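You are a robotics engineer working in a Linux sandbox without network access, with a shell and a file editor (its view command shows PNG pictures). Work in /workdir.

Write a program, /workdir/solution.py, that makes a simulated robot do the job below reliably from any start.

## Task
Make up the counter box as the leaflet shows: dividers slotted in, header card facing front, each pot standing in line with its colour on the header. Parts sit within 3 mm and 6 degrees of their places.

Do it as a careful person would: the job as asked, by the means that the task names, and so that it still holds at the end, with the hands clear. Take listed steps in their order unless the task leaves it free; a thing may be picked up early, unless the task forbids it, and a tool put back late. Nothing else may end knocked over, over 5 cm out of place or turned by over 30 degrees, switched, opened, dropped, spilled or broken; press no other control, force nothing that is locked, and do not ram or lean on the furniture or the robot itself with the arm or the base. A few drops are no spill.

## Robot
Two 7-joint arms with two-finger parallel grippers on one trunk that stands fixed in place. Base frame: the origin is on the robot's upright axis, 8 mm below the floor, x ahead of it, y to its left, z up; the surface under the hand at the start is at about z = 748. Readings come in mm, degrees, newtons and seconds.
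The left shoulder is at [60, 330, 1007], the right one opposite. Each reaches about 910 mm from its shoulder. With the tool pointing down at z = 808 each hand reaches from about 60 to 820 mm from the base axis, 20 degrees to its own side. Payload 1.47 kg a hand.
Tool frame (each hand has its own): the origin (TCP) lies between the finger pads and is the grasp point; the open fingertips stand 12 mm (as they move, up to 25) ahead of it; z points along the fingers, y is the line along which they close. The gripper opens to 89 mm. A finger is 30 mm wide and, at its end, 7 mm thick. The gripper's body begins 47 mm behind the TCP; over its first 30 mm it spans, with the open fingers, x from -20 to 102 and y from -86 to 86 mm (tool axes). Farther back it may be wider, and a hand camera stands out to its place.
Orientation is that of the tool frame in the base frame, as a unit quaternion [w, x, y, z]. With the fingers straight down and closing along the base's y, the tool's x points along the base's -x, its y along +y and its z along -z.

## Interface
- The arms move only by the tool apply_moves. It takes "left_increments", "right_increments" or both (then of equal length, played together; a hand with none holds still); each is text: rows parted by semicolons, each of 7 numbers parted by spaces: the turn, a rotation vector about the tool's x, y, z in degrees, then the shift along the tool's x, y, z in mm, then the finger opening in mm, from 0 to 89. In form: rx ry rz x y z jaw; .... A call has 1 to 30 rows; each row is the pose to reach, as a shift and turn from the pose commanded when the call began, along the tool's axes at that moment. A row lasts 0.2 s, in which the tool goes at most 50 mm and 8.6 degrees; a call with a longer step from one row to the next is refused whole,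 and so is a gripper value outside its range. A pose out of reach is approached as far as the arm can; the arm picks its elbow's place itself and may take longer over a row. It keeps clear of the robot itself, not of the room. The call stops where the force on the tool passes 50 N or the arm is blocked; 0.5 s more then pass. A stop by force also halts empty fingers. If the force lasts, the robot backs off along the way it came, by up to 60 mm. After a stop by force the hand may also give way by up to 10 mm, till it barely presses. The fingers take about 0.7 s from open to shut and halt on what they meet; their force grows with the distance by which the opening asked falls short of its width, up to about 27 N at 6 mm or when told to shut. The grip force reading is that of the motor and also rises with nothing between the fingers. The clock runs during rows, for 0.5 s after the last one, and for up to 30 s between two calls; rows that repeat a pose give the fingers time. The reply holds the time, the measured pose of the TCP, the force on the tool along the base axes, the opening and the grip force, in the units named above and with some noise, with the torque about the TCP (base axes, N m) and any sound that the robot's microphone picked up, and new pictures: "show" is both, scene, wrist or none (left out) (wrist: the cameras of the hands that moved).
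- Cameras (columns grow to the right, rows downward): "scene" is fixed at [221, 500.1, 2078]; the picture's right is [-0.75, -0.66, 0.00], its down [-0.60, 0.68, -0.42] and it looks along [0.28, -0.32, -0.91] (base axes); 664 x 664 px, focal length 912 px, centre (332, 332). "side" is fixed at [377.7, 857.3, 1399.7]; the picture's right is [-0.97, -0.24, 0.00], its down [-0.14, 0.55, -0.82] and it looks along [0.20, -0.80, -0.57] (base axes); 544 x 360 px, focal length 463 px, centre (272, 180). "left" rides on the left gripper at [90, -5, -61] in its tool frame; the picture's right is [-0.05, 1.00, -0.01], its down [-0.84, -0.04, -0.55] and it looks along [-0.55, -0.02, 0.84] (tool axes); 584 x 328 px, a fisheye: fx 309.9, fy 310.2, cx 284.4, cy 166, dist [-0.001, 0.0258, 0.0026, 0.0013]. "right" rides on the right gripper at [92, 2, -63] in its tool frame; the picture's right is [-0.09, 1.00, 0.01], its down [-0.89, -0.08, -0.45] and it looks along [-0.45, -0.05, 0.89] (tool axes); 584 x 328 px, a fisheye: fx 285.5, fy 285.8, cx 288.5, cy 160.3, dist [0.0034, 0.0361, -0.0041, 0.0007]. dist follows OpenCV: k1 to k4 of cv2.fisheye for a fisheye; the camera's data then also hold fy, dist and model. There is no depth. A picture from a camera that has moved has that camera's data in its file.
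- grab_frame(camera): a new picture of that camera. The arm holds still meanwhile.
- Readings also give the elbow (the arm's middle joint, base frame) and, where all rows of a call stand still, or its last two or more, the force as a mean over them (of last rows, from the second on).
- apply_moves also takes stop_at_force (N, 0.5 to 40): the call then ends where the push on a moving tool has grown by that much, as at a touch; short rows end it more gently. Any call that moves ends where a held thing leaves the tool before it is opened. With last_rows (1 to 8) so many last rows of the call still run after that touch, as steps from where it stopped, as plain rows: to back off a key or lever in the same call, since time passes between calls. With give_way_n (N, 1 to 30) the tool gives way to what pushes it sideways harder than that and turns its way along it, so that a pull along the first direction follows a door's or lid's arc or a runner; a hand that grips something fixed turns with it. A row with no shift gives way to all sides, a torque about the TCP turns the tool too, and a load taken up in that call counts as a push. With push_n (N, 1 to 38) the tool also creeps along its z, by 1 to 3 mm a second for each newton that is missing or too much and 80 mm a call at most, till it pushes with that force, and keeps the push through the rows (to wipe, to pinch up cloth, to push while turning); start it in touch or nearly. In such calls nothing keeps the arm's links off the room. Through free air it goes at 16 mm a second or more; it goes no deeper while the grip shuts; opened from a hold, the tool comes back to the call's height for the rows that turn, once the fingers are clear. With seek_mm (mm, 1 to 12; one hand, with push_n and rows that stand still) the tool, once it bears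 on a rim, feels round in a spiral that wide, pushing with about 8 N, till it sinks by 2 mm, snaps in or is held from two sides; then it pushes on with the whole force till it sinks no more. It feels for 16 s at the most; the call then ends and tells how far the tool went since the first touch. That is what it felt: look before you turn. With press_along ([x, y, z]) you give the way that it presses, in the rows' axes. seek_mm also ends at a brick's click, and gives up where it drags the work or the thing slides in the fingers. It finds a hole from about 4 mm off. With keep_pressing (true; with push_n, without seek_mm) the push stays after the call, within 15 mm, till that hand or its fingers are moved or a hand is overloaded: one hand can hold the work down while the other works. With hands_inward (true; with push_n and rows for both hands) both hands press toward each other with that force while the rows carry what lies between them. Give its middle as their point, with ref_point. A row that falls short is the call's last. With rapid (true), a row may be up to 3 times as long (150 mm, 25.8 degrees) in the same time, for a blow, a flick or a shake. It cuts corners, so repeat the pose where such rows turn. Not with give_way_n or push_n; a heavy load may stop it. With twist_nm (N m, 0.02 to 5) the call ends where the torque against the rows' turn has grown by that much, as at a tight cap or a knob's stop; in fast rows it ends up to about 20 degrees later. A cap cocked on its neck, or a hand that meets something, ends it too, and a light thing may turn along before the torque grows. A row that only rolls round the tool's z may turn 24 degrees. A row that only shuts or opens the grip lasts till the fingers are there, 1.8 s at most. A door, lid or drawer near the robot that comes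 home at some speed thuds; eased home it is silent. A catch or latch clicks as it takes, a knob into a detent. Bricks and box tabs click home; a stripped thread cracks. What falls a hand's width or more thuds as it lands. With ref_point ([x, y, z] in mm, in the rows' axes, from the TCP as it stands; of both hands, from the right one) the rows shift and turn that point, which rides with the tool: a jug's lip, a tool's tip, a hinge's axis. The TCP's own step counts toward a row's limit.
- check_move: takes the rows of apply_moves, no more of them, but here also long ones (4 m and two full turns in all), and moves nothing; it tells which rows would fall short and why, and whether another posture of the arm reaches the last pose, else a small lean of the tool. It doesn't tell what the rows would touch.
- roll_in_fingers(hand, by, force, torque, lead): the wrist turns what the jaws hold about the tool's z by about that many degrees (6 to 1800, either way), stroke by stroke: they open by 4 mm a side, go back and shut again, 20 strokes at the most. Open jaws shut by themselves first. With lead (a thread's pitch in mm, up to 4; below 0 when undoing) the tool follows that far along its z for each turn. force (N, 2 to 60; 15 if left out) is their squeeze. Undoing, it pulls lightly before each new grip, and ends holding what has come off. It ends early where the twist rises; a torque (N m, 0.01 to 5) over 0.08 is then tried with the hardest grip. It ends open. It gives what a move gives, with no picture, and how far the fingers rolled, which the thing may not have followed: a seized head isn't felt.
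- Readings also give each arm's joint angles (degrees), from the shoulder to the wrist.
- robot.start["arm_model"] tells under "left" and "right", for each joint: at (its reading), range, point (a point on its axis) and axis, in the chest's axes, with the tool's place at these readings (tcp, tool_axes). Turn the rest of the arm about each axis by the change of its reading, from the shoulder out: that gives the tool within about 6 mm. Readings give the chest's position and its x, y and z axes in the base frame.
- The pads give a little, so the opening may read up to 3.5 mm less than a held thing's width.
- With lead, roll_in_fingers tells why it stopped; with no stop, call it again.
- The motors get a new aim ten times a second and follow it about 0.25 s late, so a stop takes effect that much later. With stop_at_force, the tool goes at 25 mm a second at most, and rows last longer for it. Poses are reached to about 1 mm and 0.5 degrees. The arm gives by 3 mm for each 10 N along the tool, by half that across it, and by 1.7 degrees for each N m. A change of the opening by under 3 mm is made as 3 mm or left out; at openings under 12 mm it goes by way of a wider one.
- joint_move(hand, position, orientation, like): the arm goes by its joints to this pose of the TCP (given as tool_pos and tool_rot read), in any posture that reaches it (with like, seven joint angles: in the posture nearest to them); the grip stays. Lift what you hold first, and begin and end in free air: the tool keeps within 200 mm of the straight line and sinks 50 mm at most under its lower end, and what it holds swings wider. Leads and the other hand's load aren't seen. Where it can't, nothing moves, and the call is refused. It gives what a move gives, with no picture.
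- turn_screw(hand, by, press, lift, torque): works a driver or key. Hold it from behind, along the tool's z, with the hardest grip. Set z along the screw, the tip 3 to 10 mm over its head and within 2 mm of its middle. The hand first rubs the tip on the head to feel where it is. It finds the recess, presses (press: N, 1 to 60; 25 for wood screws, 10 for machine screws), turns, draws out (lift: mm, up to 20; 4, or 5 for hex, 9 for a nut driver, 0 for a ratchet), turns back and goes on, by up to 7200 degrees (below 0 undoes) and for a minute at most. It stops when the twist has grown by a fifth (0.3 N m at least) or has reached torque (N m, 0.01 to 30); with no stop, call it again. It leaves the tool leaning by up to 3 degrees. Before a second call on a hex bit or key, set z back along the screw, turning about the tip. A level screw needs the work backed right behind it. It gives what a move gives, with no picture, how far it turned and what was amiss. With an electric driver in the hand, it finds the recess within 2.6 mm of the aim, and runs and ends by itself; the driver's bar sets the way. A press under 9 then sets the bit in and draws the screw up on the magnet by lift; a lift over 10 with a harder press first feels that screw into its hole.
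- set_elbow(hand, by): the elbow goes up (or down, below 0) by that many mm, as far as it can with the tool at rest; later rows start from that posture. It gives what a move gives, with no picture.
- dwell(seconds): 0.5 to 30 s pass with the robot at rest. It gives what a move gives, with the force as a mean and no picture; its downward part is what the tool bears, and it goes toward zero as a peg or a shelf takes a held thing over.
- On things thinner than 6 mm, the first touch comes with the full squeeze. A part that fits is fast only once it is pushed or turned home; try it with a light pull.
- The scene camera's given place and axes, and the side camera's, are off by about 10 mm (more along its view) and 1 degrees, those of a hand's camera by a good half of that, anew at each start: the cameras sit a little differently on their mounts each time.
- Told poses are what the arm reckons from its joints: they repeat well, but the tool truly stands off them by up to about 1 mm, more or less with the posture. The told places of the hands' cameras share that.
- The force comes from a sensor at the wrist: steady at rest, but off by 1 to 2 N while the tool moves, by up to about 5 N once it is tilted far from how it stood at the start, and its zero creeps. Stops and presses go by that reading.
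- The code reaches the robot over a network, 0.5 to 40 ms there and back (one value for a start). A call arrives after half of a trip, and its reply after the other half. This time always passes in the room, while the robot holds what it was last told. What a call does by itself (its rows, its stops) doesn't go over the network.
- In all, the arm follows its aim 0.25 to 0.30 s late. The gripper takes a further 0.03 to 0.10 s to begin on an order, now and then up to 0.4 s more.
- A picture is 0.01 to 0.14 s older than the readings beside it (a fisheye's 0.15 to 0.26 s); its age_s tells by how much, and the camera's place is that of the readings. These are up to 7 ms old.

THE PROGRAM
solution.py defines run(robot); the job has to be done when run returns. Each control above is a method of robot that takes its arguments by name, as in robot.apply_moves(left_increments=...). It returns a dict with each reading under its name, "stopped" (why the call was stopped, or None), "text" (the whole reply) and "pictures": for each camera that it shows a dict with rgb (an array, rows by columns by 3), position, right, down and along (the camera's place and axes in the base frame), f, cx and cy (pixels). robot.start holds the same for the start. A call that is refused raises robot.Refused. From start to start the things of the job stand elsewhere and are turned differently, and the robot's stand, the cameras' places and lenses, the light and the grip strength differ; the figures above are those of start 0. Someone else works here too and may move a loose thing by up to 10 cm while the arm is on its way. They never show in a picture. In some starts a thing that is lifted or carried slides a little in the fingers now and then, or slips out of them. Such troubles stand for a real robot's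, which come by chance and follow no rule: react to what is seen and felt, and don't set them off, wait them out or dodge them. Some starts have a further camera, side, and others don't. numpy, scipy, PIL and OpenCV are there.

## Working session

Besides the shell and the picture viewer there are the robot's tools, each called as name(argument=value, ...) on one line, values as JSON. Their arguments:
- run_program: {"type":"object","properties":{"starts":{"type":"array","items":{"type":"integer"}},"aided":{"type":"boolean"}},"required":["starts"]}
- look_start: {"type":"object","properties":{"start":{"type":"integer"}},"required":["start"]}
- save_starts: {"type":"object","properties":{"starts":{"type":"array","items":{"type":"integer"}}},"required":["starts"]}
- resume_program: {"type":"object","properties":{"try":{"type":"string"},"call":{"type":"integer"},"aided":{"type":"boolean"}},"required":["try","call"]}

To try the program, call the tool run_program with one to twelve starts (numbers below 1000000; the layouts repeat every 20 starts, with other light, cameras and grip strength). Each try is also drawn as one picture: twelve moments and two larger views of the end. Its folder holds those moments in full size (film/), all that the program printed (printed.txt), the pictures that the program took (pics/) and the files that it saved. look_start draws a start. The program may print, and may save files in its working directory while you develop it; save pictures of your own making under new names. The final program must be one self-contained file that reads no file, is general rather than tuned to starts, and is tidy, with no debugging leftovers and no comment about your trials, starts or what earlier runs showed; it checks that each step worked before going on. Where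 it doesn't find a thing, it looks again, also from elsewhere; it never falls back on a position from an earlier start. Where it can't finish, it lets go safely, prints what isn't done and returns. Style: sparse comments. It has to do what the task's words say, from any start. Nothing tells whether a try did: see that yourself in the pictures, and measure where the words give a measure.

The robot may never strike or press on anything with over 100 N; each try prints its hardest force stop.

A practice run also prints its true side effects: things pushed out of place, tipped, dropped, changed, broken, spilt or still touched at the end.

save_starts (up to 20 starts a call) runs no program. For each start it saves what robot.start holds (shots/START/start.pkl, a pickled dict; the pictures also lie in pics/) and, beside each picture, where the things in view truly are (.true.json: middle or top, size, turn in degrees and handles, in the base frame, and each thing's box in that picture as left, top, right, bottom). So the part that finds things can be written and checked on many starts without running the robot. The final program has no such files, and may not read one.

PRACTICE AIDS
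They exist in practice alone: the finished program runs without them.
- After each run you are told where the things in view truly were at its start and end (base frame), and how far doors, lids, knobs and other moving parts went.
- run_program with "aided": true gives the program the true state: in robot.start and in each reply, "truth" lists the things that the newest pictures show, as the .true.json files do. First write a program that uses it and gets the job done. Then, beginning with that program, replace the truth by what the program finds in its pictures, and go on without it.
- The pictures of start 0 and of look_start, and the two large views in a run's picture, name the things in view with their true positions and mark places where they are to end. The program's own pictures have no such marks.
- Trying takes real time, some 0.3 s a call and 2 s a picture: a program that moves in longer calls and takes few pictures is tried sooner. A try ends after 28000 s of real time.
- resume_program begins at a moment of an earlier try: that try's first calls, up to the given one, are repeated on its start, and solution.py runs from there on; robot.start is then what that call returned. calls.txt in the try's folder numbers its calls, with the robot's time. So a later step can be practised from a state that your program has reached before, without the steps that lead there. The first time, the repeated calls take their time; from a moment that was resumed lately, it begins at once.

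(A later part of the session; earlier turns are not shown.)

run_program(starts=[1,2,4,9,12,15,16,17,18], aided=true)

```text
start 1: the program ran to its end; ended at 232 s after 189 calls; force stops 1, the hardest at 53 N; side effects: counter cross1 is still touched; picture: runs/015_start1/film.png
truly, at the start (base frame, mm): long divider middle [748.0, 15.0, 764.0], turned 91.0 degrees; short divider middle [736.0, -184.0, 764.0], turned -170.0 degrees; short divider middle [742.0, -219.0, 764.0], turned -170.0 degrees; short divider middle [748.0, -255.0, 764.0], turned -170.0 degrees; short divider middle [755.0, -290.0, 764.0], turned -170.0 degrees; header card middle [822.0, 204.0, 808.0], turned -94.0 degrees; red bolt pot middle [673.0, 315.0, 768.0], turned -84.0 degrees; red bolt pot middle [645.0, -209.0, 768.0], turned -58.0 degrees; gold bolt pot middle [466.0, -109.0, 768.0], turned -26.0 degrees; gold bolt pot middle [603.0, 310.0, 768.0], turned 32.0 degrees; green bolt pot middle [460.0, 97.0, 768.0], turned 8.0 degrees; green bolt pot middle [741.0, 281.0, 768.0], turned -42.0 degrees; blue bolt pot middle [654.0, -304.0, 768.0], turned 103.0 degrees; blue bolt pot middle [558.0, 238.0, 768.0], turned 180.0 degrees; purple bolt pot middle [731.0, 205.0, 768.0], turned -174.0 degrees; purple bolt pot middle [542.0, -271.0, 768.0], turned -163.0 degrees
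truly, at the end (base frame, mm): long divider middle [626.0, 3.0, 776.0], turned 88.0 degrees; short divider middle [629.0, 82.0, 782.0], turned 178.0 degrees; short divider middle [639.0, 28.0, 817.0], turned 178.0 degrees; short divider middle [749.0, -255.0, 764.0], turned -170.0 degrees; short divider middle [755.0, -291.0, 764.0], turned -170.0 degrees; header card middle [822.0, 204.0, 808.0], turned -94.0 degrees; red bolt pot middle [673.0, 315.0, 768.0], turned -84.0 degrees; red bolt pot middle [645.0, -209.0, 768.0], turned -58.0 degrees; gold bolt pot middle [466.0, -109.0, 768.0], turned -26.0 degrees; gold bolt pot middle [603.0, 310.0, 768.0], turned 32.0 degrees; green bolt pot middle [460.0, 97.0, 768.0], turned 8.0 degrees; green bolt pot middle [741.0, 281.0, 768.0], turned -42.0 degrees; blue bolt pot middle [654.0, -304.0, 768.0], turned 103.0 degrees; blue bolt pot middle [558.0, 238.0, 768.0], turned 180.0 degrees; purple bolt pot middle [731.0, 205.0, 768.0], turned -174.0 degrees; purple bolt pot middle [542.0, -271.0, 768.0], turned -163.0 degrees
END Trouble('no hand can get at the short divider') BAD long 130.5/4deg short 122.1/31deg head 302.3/2deg pot 425.7 pots 10

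start 2: the program ran to its end; ended at 1188 s after 860 calls; force stops 0; side effects: none; picture: runs/015_start2/film.png
truly, at the start (base frame, mm): long divider middle [806.0, 73.0, 772.0], turned 89.0 degrees; short divider middle [762.0, -208.0, 772.0], turned -176.0 degrees; short divider middle [764.0, -244.0, 772.0], turned -176.0 degrees; short divider middle [767.0, -280.0, 772.0], turned -176.0 degrees; short divider middle [770.0, -316.0, 772.0], turned -176.0 degrees; header card middle [916.0, 147.0, 816.0], turned -118.0 degrees; red bolt pot middle [666.0, 276.0, 776.0], turned -100.0 degrees; red bolt pot middle [655.0, -193.0, 776.0], turned -42.0 degrees; gold bolt pot middle [499.0, -145.0, 776.0], turned -91.0 degrees; gold bolt pot middle [513.0, 296.0, 776.0], turned 36.0 degrees; green bolt pot middle [494.0, 163.0, 776.0], turned 27.0 degrees; green bolt pot middle [731.0, 341.0, 776.0], turned -66.0 degrees; blue bolt pot middle [552.0, -187.0, 776.0], turned 99.0 degrees; blue bolt pot middle [598.0, 240.0, 776.0], turned 155.0 degrees; purple bolt pot middle [745.0, 211.0, 776.0], turned -60.0 degrees; purple bolt pot middle [467.0, -224.0, 776.0], turned -86.0 degrees
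truly, at the end (base frame, mm): long divider middle [645.0, 9.0, 773.0], turned 89.0 degrees; short divider middle [646.0, 89.0, 773.0], turned 179.0 degrees; short divider middle [645.0, 35.0, 773.0], turned 179.0 degrees; short divider middle [644.0, -17.0, 773.0], turned 179.0 degrees; short divider middle [644.0, -71.0, 773.0], turned 179.0 degrees; header card middle [791.0, 99.0, 777.0], turned -108.0 degrees; red bolt pot middle [671.0, 115.0, 783.0], turned -39.0 degrees; red bolt pot middle [618.0, 116.0, 783.0], turned 20.0 degrees; gold bolt pot middle [671.0, 61.0, 783.0], turned -91.0 degrees; gold bolt pot middle [618.0, 63.0, 783.0], turned 42.0 degrees; green bolt pot middle [671.0, 9.0, 783.0], turned 88.0 degrees; green bolt pot middle [618.0, 9.0, 783.0], turned 46.0 degrees; blue bolt pot middle [670.0, -43.0, 783.0], turned 99.0 degrees; blue bolt pot middle [617.0, -44.0, 783.0], turned 155.0 degrees; purple bolt pot middle [670.0, -96.0, 783.0], turned -119.0 degrees; purple bolt pot middle [616.0, -97.0, 783.0], turned -51.0 degrees
END ValueError('min() iterable argument is empty') BAD long 0.2 short 0.6 head 131.3/75deg pot 1.8 pots 10

start 4: the program ran to its end; ended at 253 s after 182 calls; force stops 0; side effects: counter long is still touched; picture: runs/015_start4/film.png
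truly, at the start (base frame, mm): long divider middle [737.0, -149.0, 762.0], turned 75.0 degrees; short divider middle [742.0, -341.0, 762.0], turned 166.0 degrees; short divider middle [733.0, -375.0, 762.0], turned 166.0 degrees; short divider middle [724.0, -410.0, 762.0], turned 166.0 degrees; short divider middle [715.0, -445.0, 762.0], turned 166.0 degrees; header card middle [860.0, 37.0, 806.0], turned -70.0 degrees; red bolt pot middle [663.0, 178.0, 766.0], turned -92.0 degrees; red bolt pot middle [631.0, -318.0, 766.0], turned -76.0 degrees; gold bolt pot middle [425.0, -259.0, 766.0], turned -33.0 degrees; gold bolt pot middle [592.0, 200.0, 766.0], turned 47.0 degrees; green bolt pot middle [464.0, 73.0, 766.0], turned 135.0 degrees; green bolt pot middle [738.0, 197.0, 766.0], turned 88.0 degrees; blue bolt pot middle [622.0, -385.0, 766.0], turned 134.0 degrees; blue bolt pot middle [578.0, 120.0, 766.0], turned 139.0 degrees; purple bolt pot middle [752.0, 62.0, 766.0], turned -167.0 degrees; purple bolt pot middle [516.0, -384.0, 766.0], turned -113.0 degrees
truly, at the end (base frame, mm): long divider middle [615.0, -101.0, 842.0], turned 86.0 degrees; short divider middle [742.0, -341.0, 762.0], turned 166.0 degrees; short divider middle [733.0, -375.0, 762.0], turned 166.0 degrees; short divider middle [724.0, -410.0, 762.0], turned 166.0 degrees; short divider middle [715.0, -445.0, 762.0], turned 166.0 degrees; header card middle [860.0, 37.0, 806.0], turned -70.0 degrees; red bolt pot middle [663.0, 178.0, 766.0], turned -92.0 degrees; red bolt pot middle [631.0, -318.0, 766.0], turned -76.0 degrees; gold bolt pot middle [425.0, -259.0, 766.0], turned -33.0 degrees; gold bolt pot middle [592.0, 200.0, 766.0], turned 47.0 degrees; green bolt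 pot middle [464.0, 73.0, 766.0], turned 135.0 degrees; green bolt pot middle [738.0, 197.0, 766.0], turned 88.0 degrees; blue bolt pot middle [622.0, -385.0, 766.0], turned 134.0 degrees; blue bolt pot middle [578.0, 120.0, 766.0], turned 139.0 degrees; purple bolt pot middle [752.0, 62.0, 766.0], turned -167.0 degrees; purple bolt pot middle [516.0, -384.0, 766.0], turned -113.0 degrees
END ValueError('min() iterable argument is empty') BAD long 323.5/7deg short 26.0 head 450.8/2deg pot 584.2 pots 10

start 9: the program ran to its end; ended at 1697 s after 1130 calls; force stops 0; side effects: none; picture: runs/015_start9/film.png
truly, at the start (base frame, mm): long divider middle [748.0, 0.0, 772.0], turned 100.0 degrees; short divider middle [771.0, -226.0, 772.0], turned -179.0 degrees; short divider middle [772.0, -262.0, 772.0], turned -178.0 degrees; short divider middle [773.0, -298.0, 772.0], turned -178.0 degrees; short divider middle [775.0, -334.0, 772.0], turned -178.0 degrees; header card middle [784.0, 182.0, 816.0], turned -80.0 degrees; red bolt pot middle [622.0, 265.0, 776.0], turned -63.0 degrees; red bolt pot middle [679.0, -225.0, 776.0], turned -27.0 degrees; gold bolt pot middle [483.0, -234.0, 776.0], turned -30.0 degrees; gold bolt pot middle [488.0, 138.0, 776.0], turned -7.0 degrees; green bolt pot middle [491.0, 28.0, 776.0], turned 96.0 degrees; green bolt pot middle [713.0, 287.0, 776.0], turned 52.0 degrees; blue bolt pot middle [660.0, -359.0, 776.0], turned 170.0 degrees; blue bolt pot middle [589.0, 206.0, 776.0], turned -166.0 degrees; purple bolt pot middle [682.0, 213.0, 776.0], turned -150.0 degrees; purple bolt pot middle [466.0, -293.0, 776.0], turned -97.0 degrees
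truly, at the end (base frame, mm): long divider middle [621.0, -34.0, 773.0], turned 93.0 degrees; short divider middle [617.0, 45.0, 773.0], turned -177.0 degrees; short divider middle [620.0, -7.0, 773.0], turned -177.0 degrees; short divider middle [622.0, -61.0, 773.0], turned -177.0 degrees; short divider middle [626.0, -114.0, 773.0], turned -177.0 degrees; header card middle [784.0, 182.0, 816.0], turned -80.0 degrees; red bolt pot middle [588.0, 70.0, 783.0], turned -93.0 degrees; red bolt pot middle [642.0, 73.0, 783.0], turned 33.0 degrees; gold bolt pot middle [461.0, -68.0, 776.0], turned -125.0 degrees; gold bolt pot middle [644.0, 20.0, 783.0], turned -7.0 degrees; green bolt pot middle [647.0, -33.0, 783.0], turned 157.0 degrees; green bolt pot middle [713.0, 287.0, 776.0], turned 52.0 degrees; blue bolt pot middle [650.0, -86.0, 783.0], turned 169.0 degrees; blue bolt pot middle [646.0, 189.0, 766.0], turned 40.0 degrees; purple bolt pot middle [601.0, -141.0, 783.0], turned -135.0 degrees; purple bolt pot middle [654.0, -138.0, 783.0], turned -157.0 degrees
END Trouble('the green pot is not where it was') BAD long 0.4 short 0.8 head 236.5/2deg pot 326.5/180deg pots 10

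start 12: the program ran to its end; ended at 333 s after 218 calls; force stops 0; side effects: none; picture: runs/015_start12/film.png
truly, at the start (base frame, mm): long divider middle [712.0, -23.0, 771.0], turned 82.0 degrees; short divider middle [735.0, -200.0, 771.0], turned -172.0 degrees; short divider middle [740.0, -235.0, 771.0], turned -172.0 degrees; short divider middle [745.0, -271.0, 771.0], turned -172.0 degrees; short divider middle [750.0, -307.0, 771.0], turned -172.0 degrees; header card middle [775.0, 196.0, 814.0], turned -67.0 degrees; red bolt pot middle [599.0, 262.0, 775.0], turned -90.0 degrees; red bolt pot middle [621.0, -209.0, 775.0], turned -42.0 degrees; gold bolt pot middle [476.0, -154.0, 775.0], turned -26.0 degrees; gold bolt pot middle [430.0, 163.0, 775.0], turned 25.0 degrees; green bolt pot middle [443.0, 66.0, 775.0], turned 93.0 degrees; green bolt pot middle [674.0, 280.0, 775.0], turned 122.0 degrees; blue bolt pot middle [627.0, -295.0, 775.0], turned 132.0 degrees; blue bolt pot middle [613.0, 202.0, 775.0], turned -176.0 degrees; purple bolt pot middle [675.0, 217.0, 775.0], turned -153.0 degrees; purple bolt pot middle [486.0, -248.0, 775.0], turned -136.0 degrees
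truly, at the end (base frame, mm): long divider middle [594.0, -14.0, 772.0], turned 92.0 degrees; short divider middle [708.0, -152.0, 749.0], turned -156.0 degrees; short divider middle [740.0, -235.0, 771.0], turned -172.0 degrees; short divider middle [745.0, -271.0, 771.0], turned -172.0 degrees; short divider middle [750.0, -307.0, 771.0], turned -172.0 degrees; header card middle [715.0, 122.0, 800.0], turned -79.0 degrees; red bolt pot middle [599.0, 262.0, 775.0], turned -90.0 degrees; red bolt pot middle [621.0, -209.0, 775.0], turned -42.0 degrees; gold bolt pot middle [476.0, -154.0, 775.0], turned -26.0 degrees; gold bolt pot middle [430.0, 163.0, 775.0], turned 25.0 degrees; green bolt pot middle [443.0, 66.0, 775.0], turned 93.0 degrees; green bolt pot middle [674.0, 280.0, 775.0], turned 122.0 degrees; blue bolt pot middle [627.0, -295.0, 775.0], turned 132.0 degrees; blue bolt pot middle [613.0, 202.0, 775.0], turned -176.0 degrees; purple bolt pot middle [674.0, 217.0, 775.0], turned -153.0 degrees; purple bolt pot middle [486.0, -248.0, 775.0], turned -136.0 degrees
END ok BAD long 267.8 short 26.4/89deg head 357.2/31deg pot 565.8 pots 10

start 15: the program ran to its end; ended at 253 s after 171 calls; force stops 0; side effects: none; picture: runs/015_start15/film.png
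truly, at the start (base frame, mm): long divider middle [739.0, -31.0, 769.0], turned 85.0 degrees; short divider middle [746.0, -227.0, 769.0], turned 177.0 degrees; short divider middle [744.0, -262.0, 769.0], turned 177.0 degrees; short divider middle [742.0, -298.0, 769.0], turned 177.0 degrees; short divider middle [740.0, -334.0, 769.0], turned 177.0 degrees; header card middle [845.0, 159.0, 812.0], turned -95.0 degrees; red bolt pot middle [662.0, 254.0, 773.0], turned -110.0 degrees; red bolt pot middle [631.0, -222.0, 773.0], turned 113.0 degrees; gold bolt pot middle [473.0, -211.0, 773.0], turned -15.0 degrees; gold bolt pot middle [585.0, 260.0, 773.0], turned 12.0 degrees; green bolt pot middle [514.0, 115.0, 773.0], turned 55.0 degrees; green bolt pot middle [759.0, 299.0, 773.0], turned 89.0 degrees; blue bolt pot middle [625.0, -312.0, 773.0], turned -54.0 degrees; blue bolt pot middle [558.0, 211.0, 773.0], turned 174.0 degrees; purple bolt pot middle [738.0, 171.0, 773.0], turned -168.0 degrees; purple bolt pot middle [554.0, -245.0, 773.0], turned -145.0 degrees
truly, at the end (base frame, mm): long divider middle [624.0, -24.0, 770.0], turned 87.0 degrees; short divider middle [739.0, -211.0, 783.0], turned 177.0 degrees; short divider middle [744.0, -262.0, 769.0], turned 177.0 degrees; short divider middle [742.0, -298.0, 769.0], turned 177.0 degrees; short divider middle [740.0, -334.0, 769.0], turned 177.0 degrees; header card middle [762.0, 107.0, 790.0], turned -95.0 degrees; red bolt pot middle [662.0, 254.0, 773.0], turned -110.0 degrees; red bolt pot middle [631.0, -222.0, 773.0], turned 113.0 degrees; gold bolt pot middle [473.0, -211.0, 773.0], turned -15.0 degrees; gold bolt pot middle [585.0, 260.0, 773.0], turned 12.0 degrees; green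 bolt pot middle [514.0, 115.0, 773.0], turned 55.0 degrees; green bolt pot middle [759.0, 299.0, 773.0], turned 89.0 degrees; blue bolt pot middle [625.0, -312.0, 773.0], turned -54.0 degrees; blue bolt pot middle [558.0, 211.0, 773.0], turned 174.0 degrees; purple bolt pot middle [737.0, 172.0, 773.0], turned -168.0 degrees; purple bolt pot middle [554.0, -245.0, 773.0], turned -145.0 degrees
END ok BAD long 278.2 short 21.8 head 385.8/44deg pot 575.3 pots 10

start 16: the program ran to its end; ended at 1688 s after 1096 calls; force stops 0; side effects: none; picture: runs/015_start16/film.png
truly, at the start (base frame, mm): long divider middle [754.0, -114.0, 766.0], turned 80.0 degrees; short divider middle [737.0, -349.0, 766.0], turned 166.0 degrees; short divider middle [728.0, -383.0, 766.0], turned 166.0 degrees; short divider middle [719.0, -418.0, 766.0], turned 166.0 degrees; short divider middle [711.0, -453.0, 766.0], turned 166.0 degrees; header card middle [821.0, 109.0, 809.0], turned -94.0 degrees; red bolt pot middle [682.0, 155.0, 770.0], turned -87.0 degrees; red bolt pot middle [610.0, -312.0, 770.0], turned -47.0 degrees; gold bolt pot middle [555.0, -305.0, 770.0], turned -24.0 degrees; gold bolt pot middle [499.0, 49.0, 770.0], turned 6.0 degrees; green bolt pot middle [468.0, 1.0, 770.0], turned -8.0 degrees; green bolt pot middle [708.0, 229.0, 770.0], turned 32.0 degrees; blue bolt pot middle [614.0, -402.0, 770.0], turned 94.0 degrees; blue bolt pot middle [618.0, 115.0, 770.0], turned 171.0 degrees; purple bolt pot middle [732.0, 95.0, 770.0], turned -178.0 degrees; purple bolt pot middle [432.0, -360.0, 770.0], turned -140.0 degrees
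truly, at the end (base frame, mm): long divider middle [621.0, -104.0, 767.0], turned 84.0 degrees; short divider middle [630.0, -25.0, 767.0], turned 174.0 degrees; short divider middle [624.0, -78.0, 767.0], turned 174.0 degrees; short divider middle [618.0, -131.0, 767.0], turned 174.0 degrees; short divider middle [612.0, -183.0, 767.0], turned 174.0 degrees; header card middle [821.0, 109.0, 809.0], turned -94.0 degrees; red bolt pot middle [606.0, 4.0, 777.0], turned -117.0 degrees; red bolt pot middle [659.0, -1.0, 777.0], turned -17.0 degrees; gold bolt pot middle [561.0, -341.0, 770.0], turned 11.0 degrees; gold bolt pot middle [652.0, -55.0, 777.0], turned 66.0 degrees; green bolt pot middle [646.0, -107.0, 777.0], turned 22.0 degrees; green bolt pot middle [593.0, -101.0, 777.0], turned -13.0 degrees; blue bolt pot middle [640.0, -160.0, 777.0], turned 93.0 degrees; blue bolt pot middle [588.0, -154.0, 777.0], turned 156.0 degrees; purple bolt pot middle [634.0, -214.0, 777.0], turned 121.0 degrees; purple bolt pot middle [511.0, -342.0, 770.0], turned 35.0 degrees
END Trouble('not all pots are in the box') BAD long 0.2 short 0.4 head 261.0/2deg pot 295.2/180deg pots 10

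start 17: the program ran to its end; ended at 274 s after 189 calls; force stops 0; side effects: none; picture: runs/015_start17/film.png
truly, at the start (base frame, mm): long divider middle [761.0, -14.0, 764.0], turned 86.0 degrees; short divider middle [773.0, -246.0, 764.0], turned 152.0 degrees; short divider middle [756.0, -278.0, 764.0], turned 152.0 degrees; short divider middle [739.0, -310.0, 764.0], turned 152.0 degrees; short divider middle [722.0, -342.0, 764.0], turned 152.0 degrees; header card middle [824.0, 161.0, 808.0], turned -88.0 degrees; red bolt pot middle [680.0, 276.0, 768.0], turned -16.0 degrees; red bolt pot middle [657.0, -199.0, 768.0], turned -46.0 degrees; gold bolt pot middle [501.0, -227.0, 768.0], turned -16.0 degrees; gold bolt pot middle [538.0, 313.0, 768.0], turned 5.0 degrees; green bolt pot middle [546.0, 229.0, 768.0], turned 50.0 degrees; green bolt pot middle [771.0, 297.0, 768.0], turned -43.0 degrees; blue bolt pot middle [648.0, -286.0, 768.0], turned 145.0 degrees; blue bolt pot middle [628.0, 207.0, 768.0], turned 133.0 degrees; purple bolt pot middle [724.0, 226.0, 768.0], turned -157.0 degrees; purple bolt pot middle [556.0, -231.0, 768.0], turned -141.0 degrees
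truly, at the end (base frame, mm): long divider middle [719.0, -14.0, 755.0], turned 87.0 degrees; short divider middle [757.0, -187.0, 741.0], turned 162.0 degrees; short divider middle [756.0, -279.0, 764.0], turned 152.0 degrees; short divider middle [739.0, -310.0, 764.0], turned 152.0 degrees; short divider middle [722.0, -342.0, 764.0], turned 152.0 degrees; header card middle [823.0, 163.0, 808.0], turned -88.0 degrees; red bolt pot middle [680.0, 276.0, 768.0], turned -16.0 degrees; red bolt pot middle [657.0, -199.0, 768.0], turned -46.0 degrees; gold bolt pot middle [501.0, -227.0, 768.0], turned -16.0 degrees; gold bolt pot middle [538.0, 313.0, 768.0], turned 5.0 degrees; green bolt pot middle [546.0, 229.0, 768.0], turned 50.0 degrees; green bolt pot middle [771.0, 297.0, 768.0], turned -43.0 degrees; blue bolt pot middle [648.0, -286.0, 768.0], turned 145.0 degrees; blue bolt pot middle [628.0, 207.0, 768.0], turned 133.0 degrees; purple bolt pot middle [724.0, 226.0, 768.0], turned -157.0 degrees; purple bolt pot middle [556.0, -231.0, 768.0], turned -141.0 degrees
END ok BAD long 266.8/37deg short 28.2/90deg head 457.3/3deg pot 603.0 pots 10

start 18: the program ran to its end; ended at 257 s after 188 calls; force stops 0; side effects: none; picture: runs/015_start18/film.png
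truly, at the start (base frame, mm): long divider middle [759.0, -47.0, 770.0], turned 82.0 degrees; short divider middle [759.0, -251.0, 770.0], turned 179.0 degrees; short divider middle [759.0, -287.0, 770.0], turned 179.0 degrees; short divider middle [758.0, -323.0, 770.0], turned 179.0 degrees; short divider middle [757.0, -359.0, 770.0], turned 179.0 degrees; header card middle [843.0, 102.0, 813.0], turned -70.0 degrees; red bolt pot middle [679.0, 294.0, 774.0], turned -85.0 degrees; red bolt pot middle [662.0, -222.0, 774.0], turned -25.0 degrees; gold bolt pot middle [501.0, -144.0, 774.0], turned -63.0 degrees; gold bolt pot middle [523.0, 144.0, 774.0], turned 5.0 degrees; green bolt pot middle [589.0, 209.0, 774.0], turned -77.0 degrees; green bolt pot middle [767.0, 270.0, 774.0], turned 113.0 degrees; blue bolt pot middle [630.0, -327.0, 774.0], turned 96.0 degrees; blue bolt pot middle [666.0, 199.0, 774.0], turned 153.0 degrees; purple bolt pot middle [752.0, 169.0, 774.0], turned -156.0 degrees; purple bolt pot middle [446.0, -247.0, 774.0], turned -103.0 degrees
truly, at the end (base frame, mm): long divider middle [714.0, -84.0, 756.0], turned 85.0 degrees; short divider middle [735.0, -202.0, 764.0], turned -159.0 degrees; short divider middle [759.0, -288.0, 770.0], turned 180.0 degrees; short divider middle [758.0, -324.0, 770.0], turned 180.0 degrees; short divider middle [758.0, -360.0, 770.0], turned 180.0 degrees; header card middle [783.0, 59.0, 803.0], turned -83.0 degrees; red bolt pot middle [679.0, 294.0, 774.0], turned -85.0 degrees; red bolt pot middle [662.0, -222.0, 774.0], turned -25.0 degrees; gold bolt pot middle [501.0, -144.0, 774.0], turned -63.0 degrees; gold bolt pot middle [523.0, 144.0, 774.0], turned 5.0 degrees; green bolt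 pot middle [589.0, 209.0, 774.0], turned -77.0 degrees; green bolt pot middle [767.0, 270.0, 774.0], turned 113.0 degrees; blue bolt pot middle [630.0, -327.0, 774.0], turned 96.0 degrees; blue bolt pot middle [666.0, 199.0, 774.0], turned 153.0 degrees; purple bolt pot middle [751.0, 169.0, 774.0], turned -156.0 degrees; purple bolt pot middle [446.0, -247.0, 774.0], turned -103.0 degrees
END ok BAD long 213.5/123deg short 23.1/82deg head 345.9/22deg pot 565.6 pots 10
```

```bash
cd /workdir && ls && wc -l src/*.py && cat rep.sh && cat solution.py && cat devrun.py && cat exp.py
```

```text
__pycache__
dev.py
devrun.py
ed.py
exp.py
fit0.py
fit1.py
g.py
g2.py
lg.py
mont.py
pics
rep.sh
runs
score.py
shots
solution.py
src
st.py
start0
t1.py
t10.py
t11.py
t12.py
t13.py
t14.py
t15.py
t16.py
t2.py
t3.py
t4.py
t5.py
t6.py
t7.py
t8.py
t9.py
tmp
v.py
x1.py
   93 src/p1_base.py
  183 src/p2_arm.py
  127 src/p2b_shapes.py
   98 src/p3_view.py
  272 src/p4_match.py
  212 src/p5_find.py
  201 src/p6_bench.py
  151 src/p7_plan.py
  152 src/p8_cards.py
  187 src/p9_pots.py
   64 src/pz_main.py
 1740 total
#!/bin/bash
for d in runs/$1_start*; do echo "== $d  inserts: $(grep inserted $d/out.txt | awk '{printf "%s ",$3}')"; grep "TRUE\|##\|tight\|refus\|TROUBLE\|TEST\|Error\|rescue\|press" $d/out.txt | uniq | cut -c1-${2:-120} | sed 's/^ *//;s/; the commanded.*//;s/stopped in //;s/ bolt pot//;s/apply_moves //'; done
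import sys
sys.path.insert(0,'/workdir')
import devrun,x1
def run(robot): devrun.dev(robot,x1.main)
import sys,traceback,contextlib,zlib
sys.path.insert(0,'/workdir')
import exp
from exp import *
def say(a,tag=''):
    r=a.reply; print(tag,a.name[0],'t',r['clock'],'F',a.read('wrist_force'),'gap',a.gap,'slack %.0f'%a.slack(a.pose),[int(j) for j in a.read('joint angles')],(r['stopped'] or '')[:70])
exp.say=say
class Spy:
    """counts calls, reports stops and sounds"""
    def __init__(s,robot): s._r=robot; s.n=0; s.start=robot.start; s.Refused=robot.Refused; s.truth=None
    def __getattr__(s,k):
        f=getattr(s._r,k)
        def g(**kw):
            s.n+=1; r=f(**kw); s.truth=r.get('truth') or s.truth
            st=r.get('stopped') or ''
            odd={k:v for k,v in r.items() if not k.startswith(('left_','right_','chest','stopped')) and k not in('taken','text','clock','truth','pictures','arm_model') and 'allow a turn' not in k}
            if (st and 'as much as was asked' not in st) or odd: print('   ## call',s.n,k,r.get('clock'),st[:160],str(odd)[:240])
            return r
        return g
SEEN=[]
def watch(b,T):
    """prints true changes: held things against the believed hold, and things that stand somewhere new"""
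    for t in T:
        c=np.array(t['centre']); held=False
        for a in b.arms:
            if a.load and a.load.name.split()[0]==t['name'].split()[0]:
                h=POT_HEIGHT if a.load.blocks is POT else a.load.kind.height
                P=a.pose@a.hold; d=P.inv()(c)-h/2*EZ
                if np.linalg.norm(d)<17:
                    held=True
                    if np.linalg.norm(d)>2.6 or t['tilt']>1: print('   TRUE hold',t['name'],d.round(1),'tilt',t['tilt'])
        if held: continue
        same=[u for u in SEEN if u['name']==t['name']]
        if not any(np.linalg.norm(c-u['centre'])<2.5 and abs(u['tilt']-t['tilt'])<2 for u in same):
            l=b.box.pose.inv()(c)
            if b.arms[1].box and len(same)>=(4 if 'short' in t['name'] else 2 if 'pot' in t['name'] else 1) and (np.any(np.abs(l[:2])>(66,135)) or t['tilt']>2 or t['foot_top_z'][0]>b.table()+10):
                print('   TRUE new',t['name'],c,'yaw',t['yaw'],'tilt',t['tilt'],t['foot_top_z'],'in box',l.round())
            SEEN.append(t)
def score(robot):
    T={}
    for cam in('scene',):
        for t in robot.grab_frame(camera=cam).get('truth') or []: T[t['name'],tuple(t['centre'])]=t
    T=list(T.values()); S=[t for t in T if 'short' in t['name']]; Lg=[t for t in T if 'long' in t['name']]
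    if not Lg: return ''
    from score import judge
    return judge(T)
def look(self,arm):
    r=self.robot.grab_frame(camera=arm.name); p=dict(r['pictures'][arm.name]); fr=sys._getframe(1)
    tag=fr.f_code.co_name; tag=fr.f_back.f_code.co_name if tag=='view_from' else tag
    q=dict(p); q['rgb']=cv2.imencode('.png',p['rgb'])[1]
    q.update(tag=tag,cam=arm.name,call=self.robot.n,truth=r.get('truth'),arms={a.name:(a.pose.p,a.pose.R,a.gap) for a in self.arms},mount=arm.mount.copy(),box=arm.box and (arm.box.p,arm.box.R),
      things=[(t.name,t.pose.p,t.pose.R) for t in self.things],hold={a.name:(a.hold.p,a.hold.R) for a in self.arms if a.load},joints=arm.read('joint angles'))
    print('   pic',len(LOG),tag,arm.name[0],'call',self.robot.n,'t',arm.reply['clock'],[int(j) for j in q['joints']]); LOG.append(q)
    if r.get('truth'): watch(self,r['truth'])
    return View(p,arm)
Bench.look=look
def dev(robot,main):
    with open('out.txt','w',buffering=1) as f:
      with contextlib.redirect_stdout(f):
        try: main(Spy(robot)); end='END ok'
        except BaseException as e: traceback.print_exc(file=f); end='END '+repr(e)[:200]
        end+=' '+score(robot); print(end)
    print(end)
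    LOG.append(dict(tag='meta',cam='',start=dict(robot.start))); save()
import sys,pickle,glob
sys.path.insert(0,'/workdir')
for f in sorted(glob.glob('/workdir/src/p*.py')):
    exec(compile(open(f).read(),f,'exec'),globals())
np.set_printoptions(precision=2,suppress=True,linewidth=200)
LOG=[]
def say(a,tag=''):
    r=a.reply; p=a.pose
    extra={k:v for k,v in r.items() if not k.startswith(('left_','right_','chest')) and k not in('text','clock','stopped','truth','pictures','arm_model') and 'allow a turn' not in k and not k.startswith('stopped')}
    print(tag,a.name[0],r['clock'],p.p,'err',p.p-a.aim.p,'F',a.read('wrist_force'),'T',a.read('torque'),'gap',a.gap,a.read('finger_force'),'slack %.0f'%a.slack(p),[int(j) for j in a.read('joint angles')],(r['stopped'] or '')[:90],extra or '')
def snap(robot,cam,tag='',arms=()):
    r=robot.grab_frame(camera=cam); p=dict(r['pictures'][cam]); p.update(tag=tag,cam=cam,truth=r.get('truth'),arms={a.name:(a.pose.p,a.pose.R,a.gap) for a in arms}); LOG.append(p); return p
def truth(robot,name,cam='side'):
    t=snap(robot,cam,name)['truth']
    print('   TRUTH',name,[([int(c) for c in x['centre']],x['yaw'],x['tilt'],x['foot_top_z']) for x in t if name in x['name']])
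def save(): pickle.dump(LOG,open('log.pkl','wb'))
```

```bash
cd /workdir && cat src/p1_base.py src/p2_arm.py src/p2b_shapes.py
```

```text
"""Make up the counter box: long divider, four short dividers, ten pots, header card."""
import copy
import itertools
from dataclasses import dataclass
from functools import lru_cache, partial

import cv2
import numpy as np
from scipy.optimize import least_squares, linear_sum_assignment
from scipy.spatial.transform import Rotation

EX, EY, EZ = np.eye(3)
OTHER = {"left": "right", "right": "left"}


class Trouble(Exception):
    """A step that did not work."""


class Dropped(Trouble):
    def __init__(self, thing, pose):
        super().__init__(f"the {thing.name} slipped out of the fingers")
        self.thing, thing.pose = thing, pose


# ---------------------------------------------------------------- geometry

def turn(rotvec):
    return Rotation.from_rotvec(rotvec, degrees=True).as_matrix()


def rotvec(R):
    return Rotation.from_matrix(R).as_rotvec(degrees=True)


def unit(v):
    return v / np.maximum(np.linalg.norm(v, axis=-1, keepdims=True), 1e-9)


def heading(v):
    return np.degrees(np.arctan2(v[1], v[0]))


def wrap(angle, period=360.0):
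    return (angle + period / 2) % period - period / 2


class Pose:
    def __init__(self, p=(0, 0, 0), R=np.eye(3)):
        self.p, self.R = np.array(p, float), np.array(R, float)

    def __matmul__(self, other):
        return Pose(self.p + self.R @ other.p, self.R @ other.R)

    def __call__(self, points):
        return np.asarray(points, float) @ self.R.T + self.p

    def inv(self):
        return Pose(-self.R.T @ self.p, self.R.T)

    def shifted(self, d):
        return Pose(self.p + d, self.R)

    def nudged(self, shift, rot=(0, 0, 0)):
        return self @ Pose(shift, turn(rot))

    def towards(self, other, t):
        return Pose(self.p + t * (other.p - self.p), self.R @ turn(t * rotvec(self.R.T @ other.R)))

    def gap(self, other):
        return np.linalg.norm(other.p - self.p), np.linalg.norm(rotvec(self.R.T @ other.R))

    @property
    def yaw(self):
        return heading(self.R[:, 0])


def flat_pose(x, y, z, yaw):
    return Pose((x, y, z), turn(yaw * EZ))


def tool_rot(yaw, lean=0.0):
    """Fingers down, the camera on the side `yaw`, the tips leaning that way by `lean`."""
    return turn(yaw * EZ) @ turn(-lean * EY) @ np.diag([1.0, -1.0, -1.0])


def tool_yaw(R):
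    return wrap(heading(R[:, 1]) + 90)


def tip_depth(jaw):
    """How far the fingertips stand ahead of the TCP; the fingers swing on links."""
    return np.sqrt(55.0 ** 2 - (jaw / 2 - 9.0) ** 2) - 30.0


# ---------------------------------------------------------------- arms

STRETCH = 648.9           # shoulder to wrist, arm straight
WRIST_BACK, WRIST_SIDE = 246.7, 76.0
OPEN = 89.0


def told_camera(picture):
    u, _, vt = np.linalg.svd(np.column_stack([picture[k] for k in ("right", "down", "along")]))
    return Pose(picture["position"], u @ vt)


class Arm:
    """Moves one hand through absolute poses and keeps track of the commanded one."""

    def __init__(self, robot, name):
        self.robot, self.name, self.reply = robot, name, robot.start
        self.side = 1.0 if name == "left" else -1.0
        model = robot.start["arm_model"][name]
        self.shoulder = np.array(robot.start["chest position"]) + model["point"][0]
        self.roll_sense = np.sign(np.dot(model["axis"][6], model["tool_axes"][2]))
        self.swing_sense = np.sign(model["axis"][0][2])
        self.aim, self.jaw = self.pose, min(self.gap, OPEN)
        self.mount, self.box = np.zeros(6), None
        self.load, self.hold, self.width, self.aside = None, None, 0.0, False
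        self.lens = self.pose.inv() @ told_camera(robot.start["pictures"][name])

    def read(self, key):
        return self.reply[f"{self.name}_{key}"]

    @property
    def pose(self):
        w, x, y, z = self.read("tool_rot")
        return Pose(self.read("tool_pos"), Rotation.from_quat([x, y, z, w]).as_matrix())

    @property
    def gap(self):
        return self.read("finger_gap")

    @property
    def force(self):
        return np.array(self.read("wrist_force"))

    def slack(self, pose):
        """Reach that is left over at this pose of the tool, in mm."""
        d = pose.p - self.shoulder
        along = d @ pose.R[:, 2]
        across = np.sqrt(max(d @ d - along ** 2, 0.0))
        return STRETCH - np.hypot(along - WRIST_BACK, across - WRIST_SIDE)

    def strain(self, *poses):
        """Grows as the arm nears its full stretch, a straight wrist or the wrist's stop."""
        worst = 0.0
        for pose in poses:
            slack, z = self.slack(pose), pose.R[:, 2]
            wrist = pose.p - WRIST_BACK * z - self.shoulder
            rolled = abs(wrap(tool_yaw(pose.R) - heading(wrist)))
            if slack < 8 or rolled > 135:
                return np.inf
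            bend = 35 + 0.1 * max(0, 300 - slack) - np.degrees(np.arcsin(z @ unit(wrist * [1, 1, 0])))
            worst = max(worst, max(0, 40 - slack) / 15 + max(0, 15 - bend) / 10 + max(0, rolled - 60) / 50)
        return worst

    @property
    def awkward(self):
        joints = self.read("joint angles")
        return abs(joints[2]) > 50 or abs(joints[4]) > 100 or joints[5] < 0

    @property
    def hand(self):
        return Thing("hand", self.pose, BODY + finger_blocks(self.gap))

    def within_reach(self, pose, margin=10.0):
        """The pose, drawn towards the shoulder as far as it has to be."""
        inward = unit((self.shoulder - pose.p) * [1, 1, 0])
        for _ in range(80):
            if self.slack(pose) >= margin:
                break
            pose = pose.shifted(4 * inward)
        return pose

    def bearing(self, point):
        return heading(point - self.shoulder)

    def eye_pose(self, target, yaw, tilt, distance):
        """The tool pose whose camera looks at `target`, `tilt` degrees from straight down towards `yaw`."""
        along = self.lens.R[:, 2]
        R = tool_rot(yaw, tilt + np.degrees(np.arctan2(-along[0], along[2])))
        return Pose(target - R @ (distance * along + self.lens.p), R)

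    def play(self, rows, **options):
        """Runs (pose, jaw) rows; returns why they were stopped, if they were."""
        for first in range(0, len(rows), 30):
            part, back = rows[first:first + 30], self.aim.inv()
            steps = [(back @ pose, jaw) for pose, jaw in part]
            text = ";".join(" ".join(f"{v:.4f}" for v in (*rotvec(s.R), *s.p, jaw)) for s, jaw in steps)
            try:
                self.reply = self.robot.apply_moves(**{f"{self.name}_increments": text}, **options)
            except self.robot.Refused as refusal:
                raise Trouble(f"a move was refused: {refusal}") from None
            self.aim, self.jaw = part[-1]
            stopped = self.reply["stopped"] or next((k for k in self.reply if "out of reach" in k), None)
            if stopped:
                self.aim = self.pose
            if self.load and ("left the tool" in str(stopped) or self.gap < self.width / 2):
                lost, self.load = self.load, None
                raise Dropped(lost, self.pose @ self.hold)
            if stopped:
                return stopped
        return None

    def rows(self, path, jaw=None, step=45.0, angle=8.0):
        jaw, here, rows = self.jaw if jaw is None else jaw, self.aim, []
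        for goal in path:
            far, turned = here.gap(goal)
            count = max(1, int(np.ceil(max(far / step, turned / angle))))
            rows += [(here.towards(goal, k / count), jaw) for k in range(1, count + 1)]
            here = goal
        return rows

    def move(self, *path, jaw=None, step=45.0, angle=8.0, rest=0, **options):
        rows = self.rows(path, jaw, step, angle)
        return self.play(rows + rows[-1:] * rest, **options)

    def glide(self, path, jaw=None, rest=0):
        """Follows closely spaced poses, with as few rows as the step limits allow."""
        kept = [self.aim]
        for pose, following in zip(path, path[1:]):
            far, turned = kept[-1].gap(following)
            if far > 41 or turned > 8:
                kept.append(pose)
        return self.move(*kept[1:], path[-1], jaw=jaw, rest=rest)

    def swing(self, goal):
        """Goes by the joints, into a posture with the elbow up and the wrist untwisted."""
        bearing = self.bearing(goal.p - WRIST_BACK * goal.R[:, 2])
        rolled = wrap(tool_yaw(goal.R) - bearing)
        like = [self.swing_sense * bearing, 20, 0, 110, 0, 60, -self.roll_sense * rolled]
        x, y, z, w = Rotation.from_matrix(goal.R).as_quat()
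        try:
            self.reply = self.robot.joint_move(hand=self.name, position=goal.p.tolist(), orientation=[w, x, y, z],
                                               like=[float(v) for v in like])
        except self.robot.Refused as refusal:
            print('   swing refused',refusal)  #DEV
            return False
        self.aim = self.pose if self.reply["stopped"] else goal
        return not self.reply["stopped"]

    def centre_wrist(self):
        angle = -self.roll_sense * self.read("joint angles")[6]
        self.play([(self.aim.nudged((0, 0, 0), EZ * angle * k / 9), self.jaw) for k in range(1, 10)])

    def feel(self, goal, force, step):
        """Goes on until something pushes back; gives how far short of the goal that was."""
        stopped = self.move(goal, step=step, stop_at_force=force)
        return np.linalg.norm(goal.p - self.pose.p) if stopped else 0.0

    def set_jaw(self, jaw):
        return self.play([(self.aim, jaw)] * 2)

    def grip(self, thing, tool, width):
        """Shuts the fingers; tells whether they hold something of that width."""
        self.set_jaw(0)
        if abs(self.gap - width) < 1.5 + width / 12:
            self.load, self.hold, self.width = thing, tool.inv(), width
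        return self.load is thing

    def release(self, place, jaw, back=45.0):
        self.load.pose, self.load = place, None
        self.set_jaw(jaw)
        self.move(self.within_reach(self.aim.nudged(-back * EZ)), step=15, rest=2)

    def settle(self, goal):
        """Takes out what the joints' friction leaves over."""
        for _ in range(4):
            now = self.pose
            far, turned = now.gap(goal)
            if far < 0.4 and turned < 0.2 or far > 5:
                break
            self.move(self.aim.towards(self.aim @ now.inv() @ goal, 0.6))
        self.aim = goal


# ---------------------------------------------------------------- shapes

# Box frame: middle of the liner's rim, x to the back, y to the left.
RIM, DEPTH, PITCH, ROW = 48.3, 41.7, 53.0, 26.5
LINER_IN, LINER_OUT = np.array([51.4, 130.6]), np.array([55.7, 134.9])
CHANNEL = 60.0
POT_RADIUS, POT_HEIGHT = 19.0, 58.0
RACK_HEIGHT, RACK_FLOOR = 18.0, 6.0
PATCH_WIDTH, PATCH_LOW, PATCH_HIGH = 47.0, 56.0, 87.0
HUES = {"red": 2.0, "gold": 41.0, "green": 140.0, "blue": 222.0, "purple": 278.0}


@dataclass(frozen=True)
class Kind:
    """A card. Its frame lies in the middle of its lower edge, x along it, z up."""
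    name: str
    length: float
    height: float
    rack: tuple
    slots: tuple = (0.0,)
    notches: tuple = ()

    @property
    def block(self):
        return block((-self.length / 2, self.length / 2), (-1.5, 1.5), (0, self.height))


LONG = Kind("long divider", 269.0, 38.0, (80.0, 22.0), notches=(-79.5, -26.5, 26.5, 79.5))
SHORT = Kind("short divider", 110.0, 38.0, (45.0, 76.0), slots=(-54.0, -18.0, 18.0, 54.0))
HEADER = Kind("header card", 268.0, 125.0, (80.0, 22.0))


def block(x, y, z):
    return np.sort(np.array([x, y, z], float).T, axis=0)


def rack_block(kind):
    return block((-kind.rack[0], kind.rack[0]), (-kind.rack[1], kind.rack[1]),
                 (-RACK_FLOOR, RACK_HEIGHT - RACK_FLOOR))


def lattice(*ranges, step):
    axes = [np.linspace(lo, hi, int(np.ceil((hi - lo) / step)) + 1) for lo, hi in ranges]
    return np.stack(np.meshgrid(*axes, indexing="ij"), -1).reshape(-1, len(ranges))


def corners(b):
    return np.array(list(itertools.product(*b.T)))


def block_distance(b, points):
    d = np.maximum(b[0] - points, points - b[1])
    return np.linalg.norm(np.maximum(d, 0), axis=-1) + np.minimum(d.max(-1), 0)


def finger_blocks(jaw):
    tip, half = tip_depth(jaw), jaw / 2
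    return [block(x, (s * y0, s * y1), z) for s in (-1, 1) for x, y0, y1, z in (
        ((-15, 15), half, half + 7, (tip - 10, tip)),
        ((-15, 15), half, half + 13, (tip - 44, tip - 10)),
        ((-15, 15), half, half + 28, (tip - 60, tip - 44)),
        ((-8, 8), half, half + 47, (tip - 90, tip - 60)))]


POT = [block((-a, a), (-b, b), (0, POT_HEIGHT)) for a, b in ((19, 8), (15, 15), (8, 19))]
BOX = [block((-60, 66), (-139, 139), (-RIM, -DEPTH)),
       block((-60, -LINER_IN[0]), (-139, 139), (-RIM, 0)), block((LINER_IN[0], 66), (-139, 139), (-RIM, 0)),
       block((-60, 66), (-139, -LINER_IN[1]), (-RIM, 0)), block((-60, 66), (LINER_IN[1], 139), (-RIM, 0))]
BODY = [block((-38, 38), (-57, 57), (-160, -47)), block((-63, -38), (-23, 23), (-121, -81)),
        block((68, 112), (-22, 22), (-100, -52)), block((38, 68), (-10, 10), (-130, -90)),
        block((-50, 50), (-50, 50), (-270, -160))]


def skin(blocks, step):
    """Points on the surfaces of the blocks."""
    filled = [(b, lattice(*b.T, step=step)) for b in blocks]
    return np.vstack([points[block_distance(b, points) > -1e-6] for b, points in filled])


@lru_cache(maxsize=None)
def hand_points(jaw):
    return np.vstack([skin(finger_blocks(jaw), 7.5), skin(BODY, 16)])


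@dataclass(eq=False)
class Thing:
    """A rigid thing: blocks in the frame `pose`."""
    name: str
    pose: Pose
    blocks: list
    kind: object = None


def clearance(points, things, enough=25.0):
    least = enough
    for thing in things:
        local, bounds = thing.pose.inv()(points), np.vstack(thing.blocks)
        near = local[np.all((local > bounds.min(0) - enough) & (local < bounds.max(0) + enough), axis=1)]
        if len(near):
            least = min(least, *(block_distance(b, near).min() for b in thing.blocks))
    return least


def blocked(eye, points, blocks):
    """Whether the line of sight to each point passes through one of the blocks."""
    hit = np.zeros(len(points), bool)
    d = points - eye
    d = np.where(np.abs(d) < 1e-6, 1e-6, d)
    for b in blocks:
        t = np.sort(((b + [[0.1], [-0.1]] - eye)[:, None] / d), axis=0)
        hit |= (t[0].max(1) < np.minimum(t[1].min(1), 1.0)) & (t[1].min(1) > 0)
    return hit


def segment(a, b, step):
    """Rows of point and direction along an edge."""
    a, b = np.array(a, float), np.array(b, float)
    count = max(1, round(np.linalg.norm(b - a) / step))
    points = a + np.outer((np.arange(count) + 0.5) / count, b - a)
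    return np.hstack([points, np.tile(unit(b - a), (count, 1))])


def block_edges(b, step):
    return np.vstack([segment(p, q, step) for p, q in itertools.combinations(corners(b), 2)
                      if np.count_nonzero(p != q) == 1 and np.abs(p - q).max() > 4])
```

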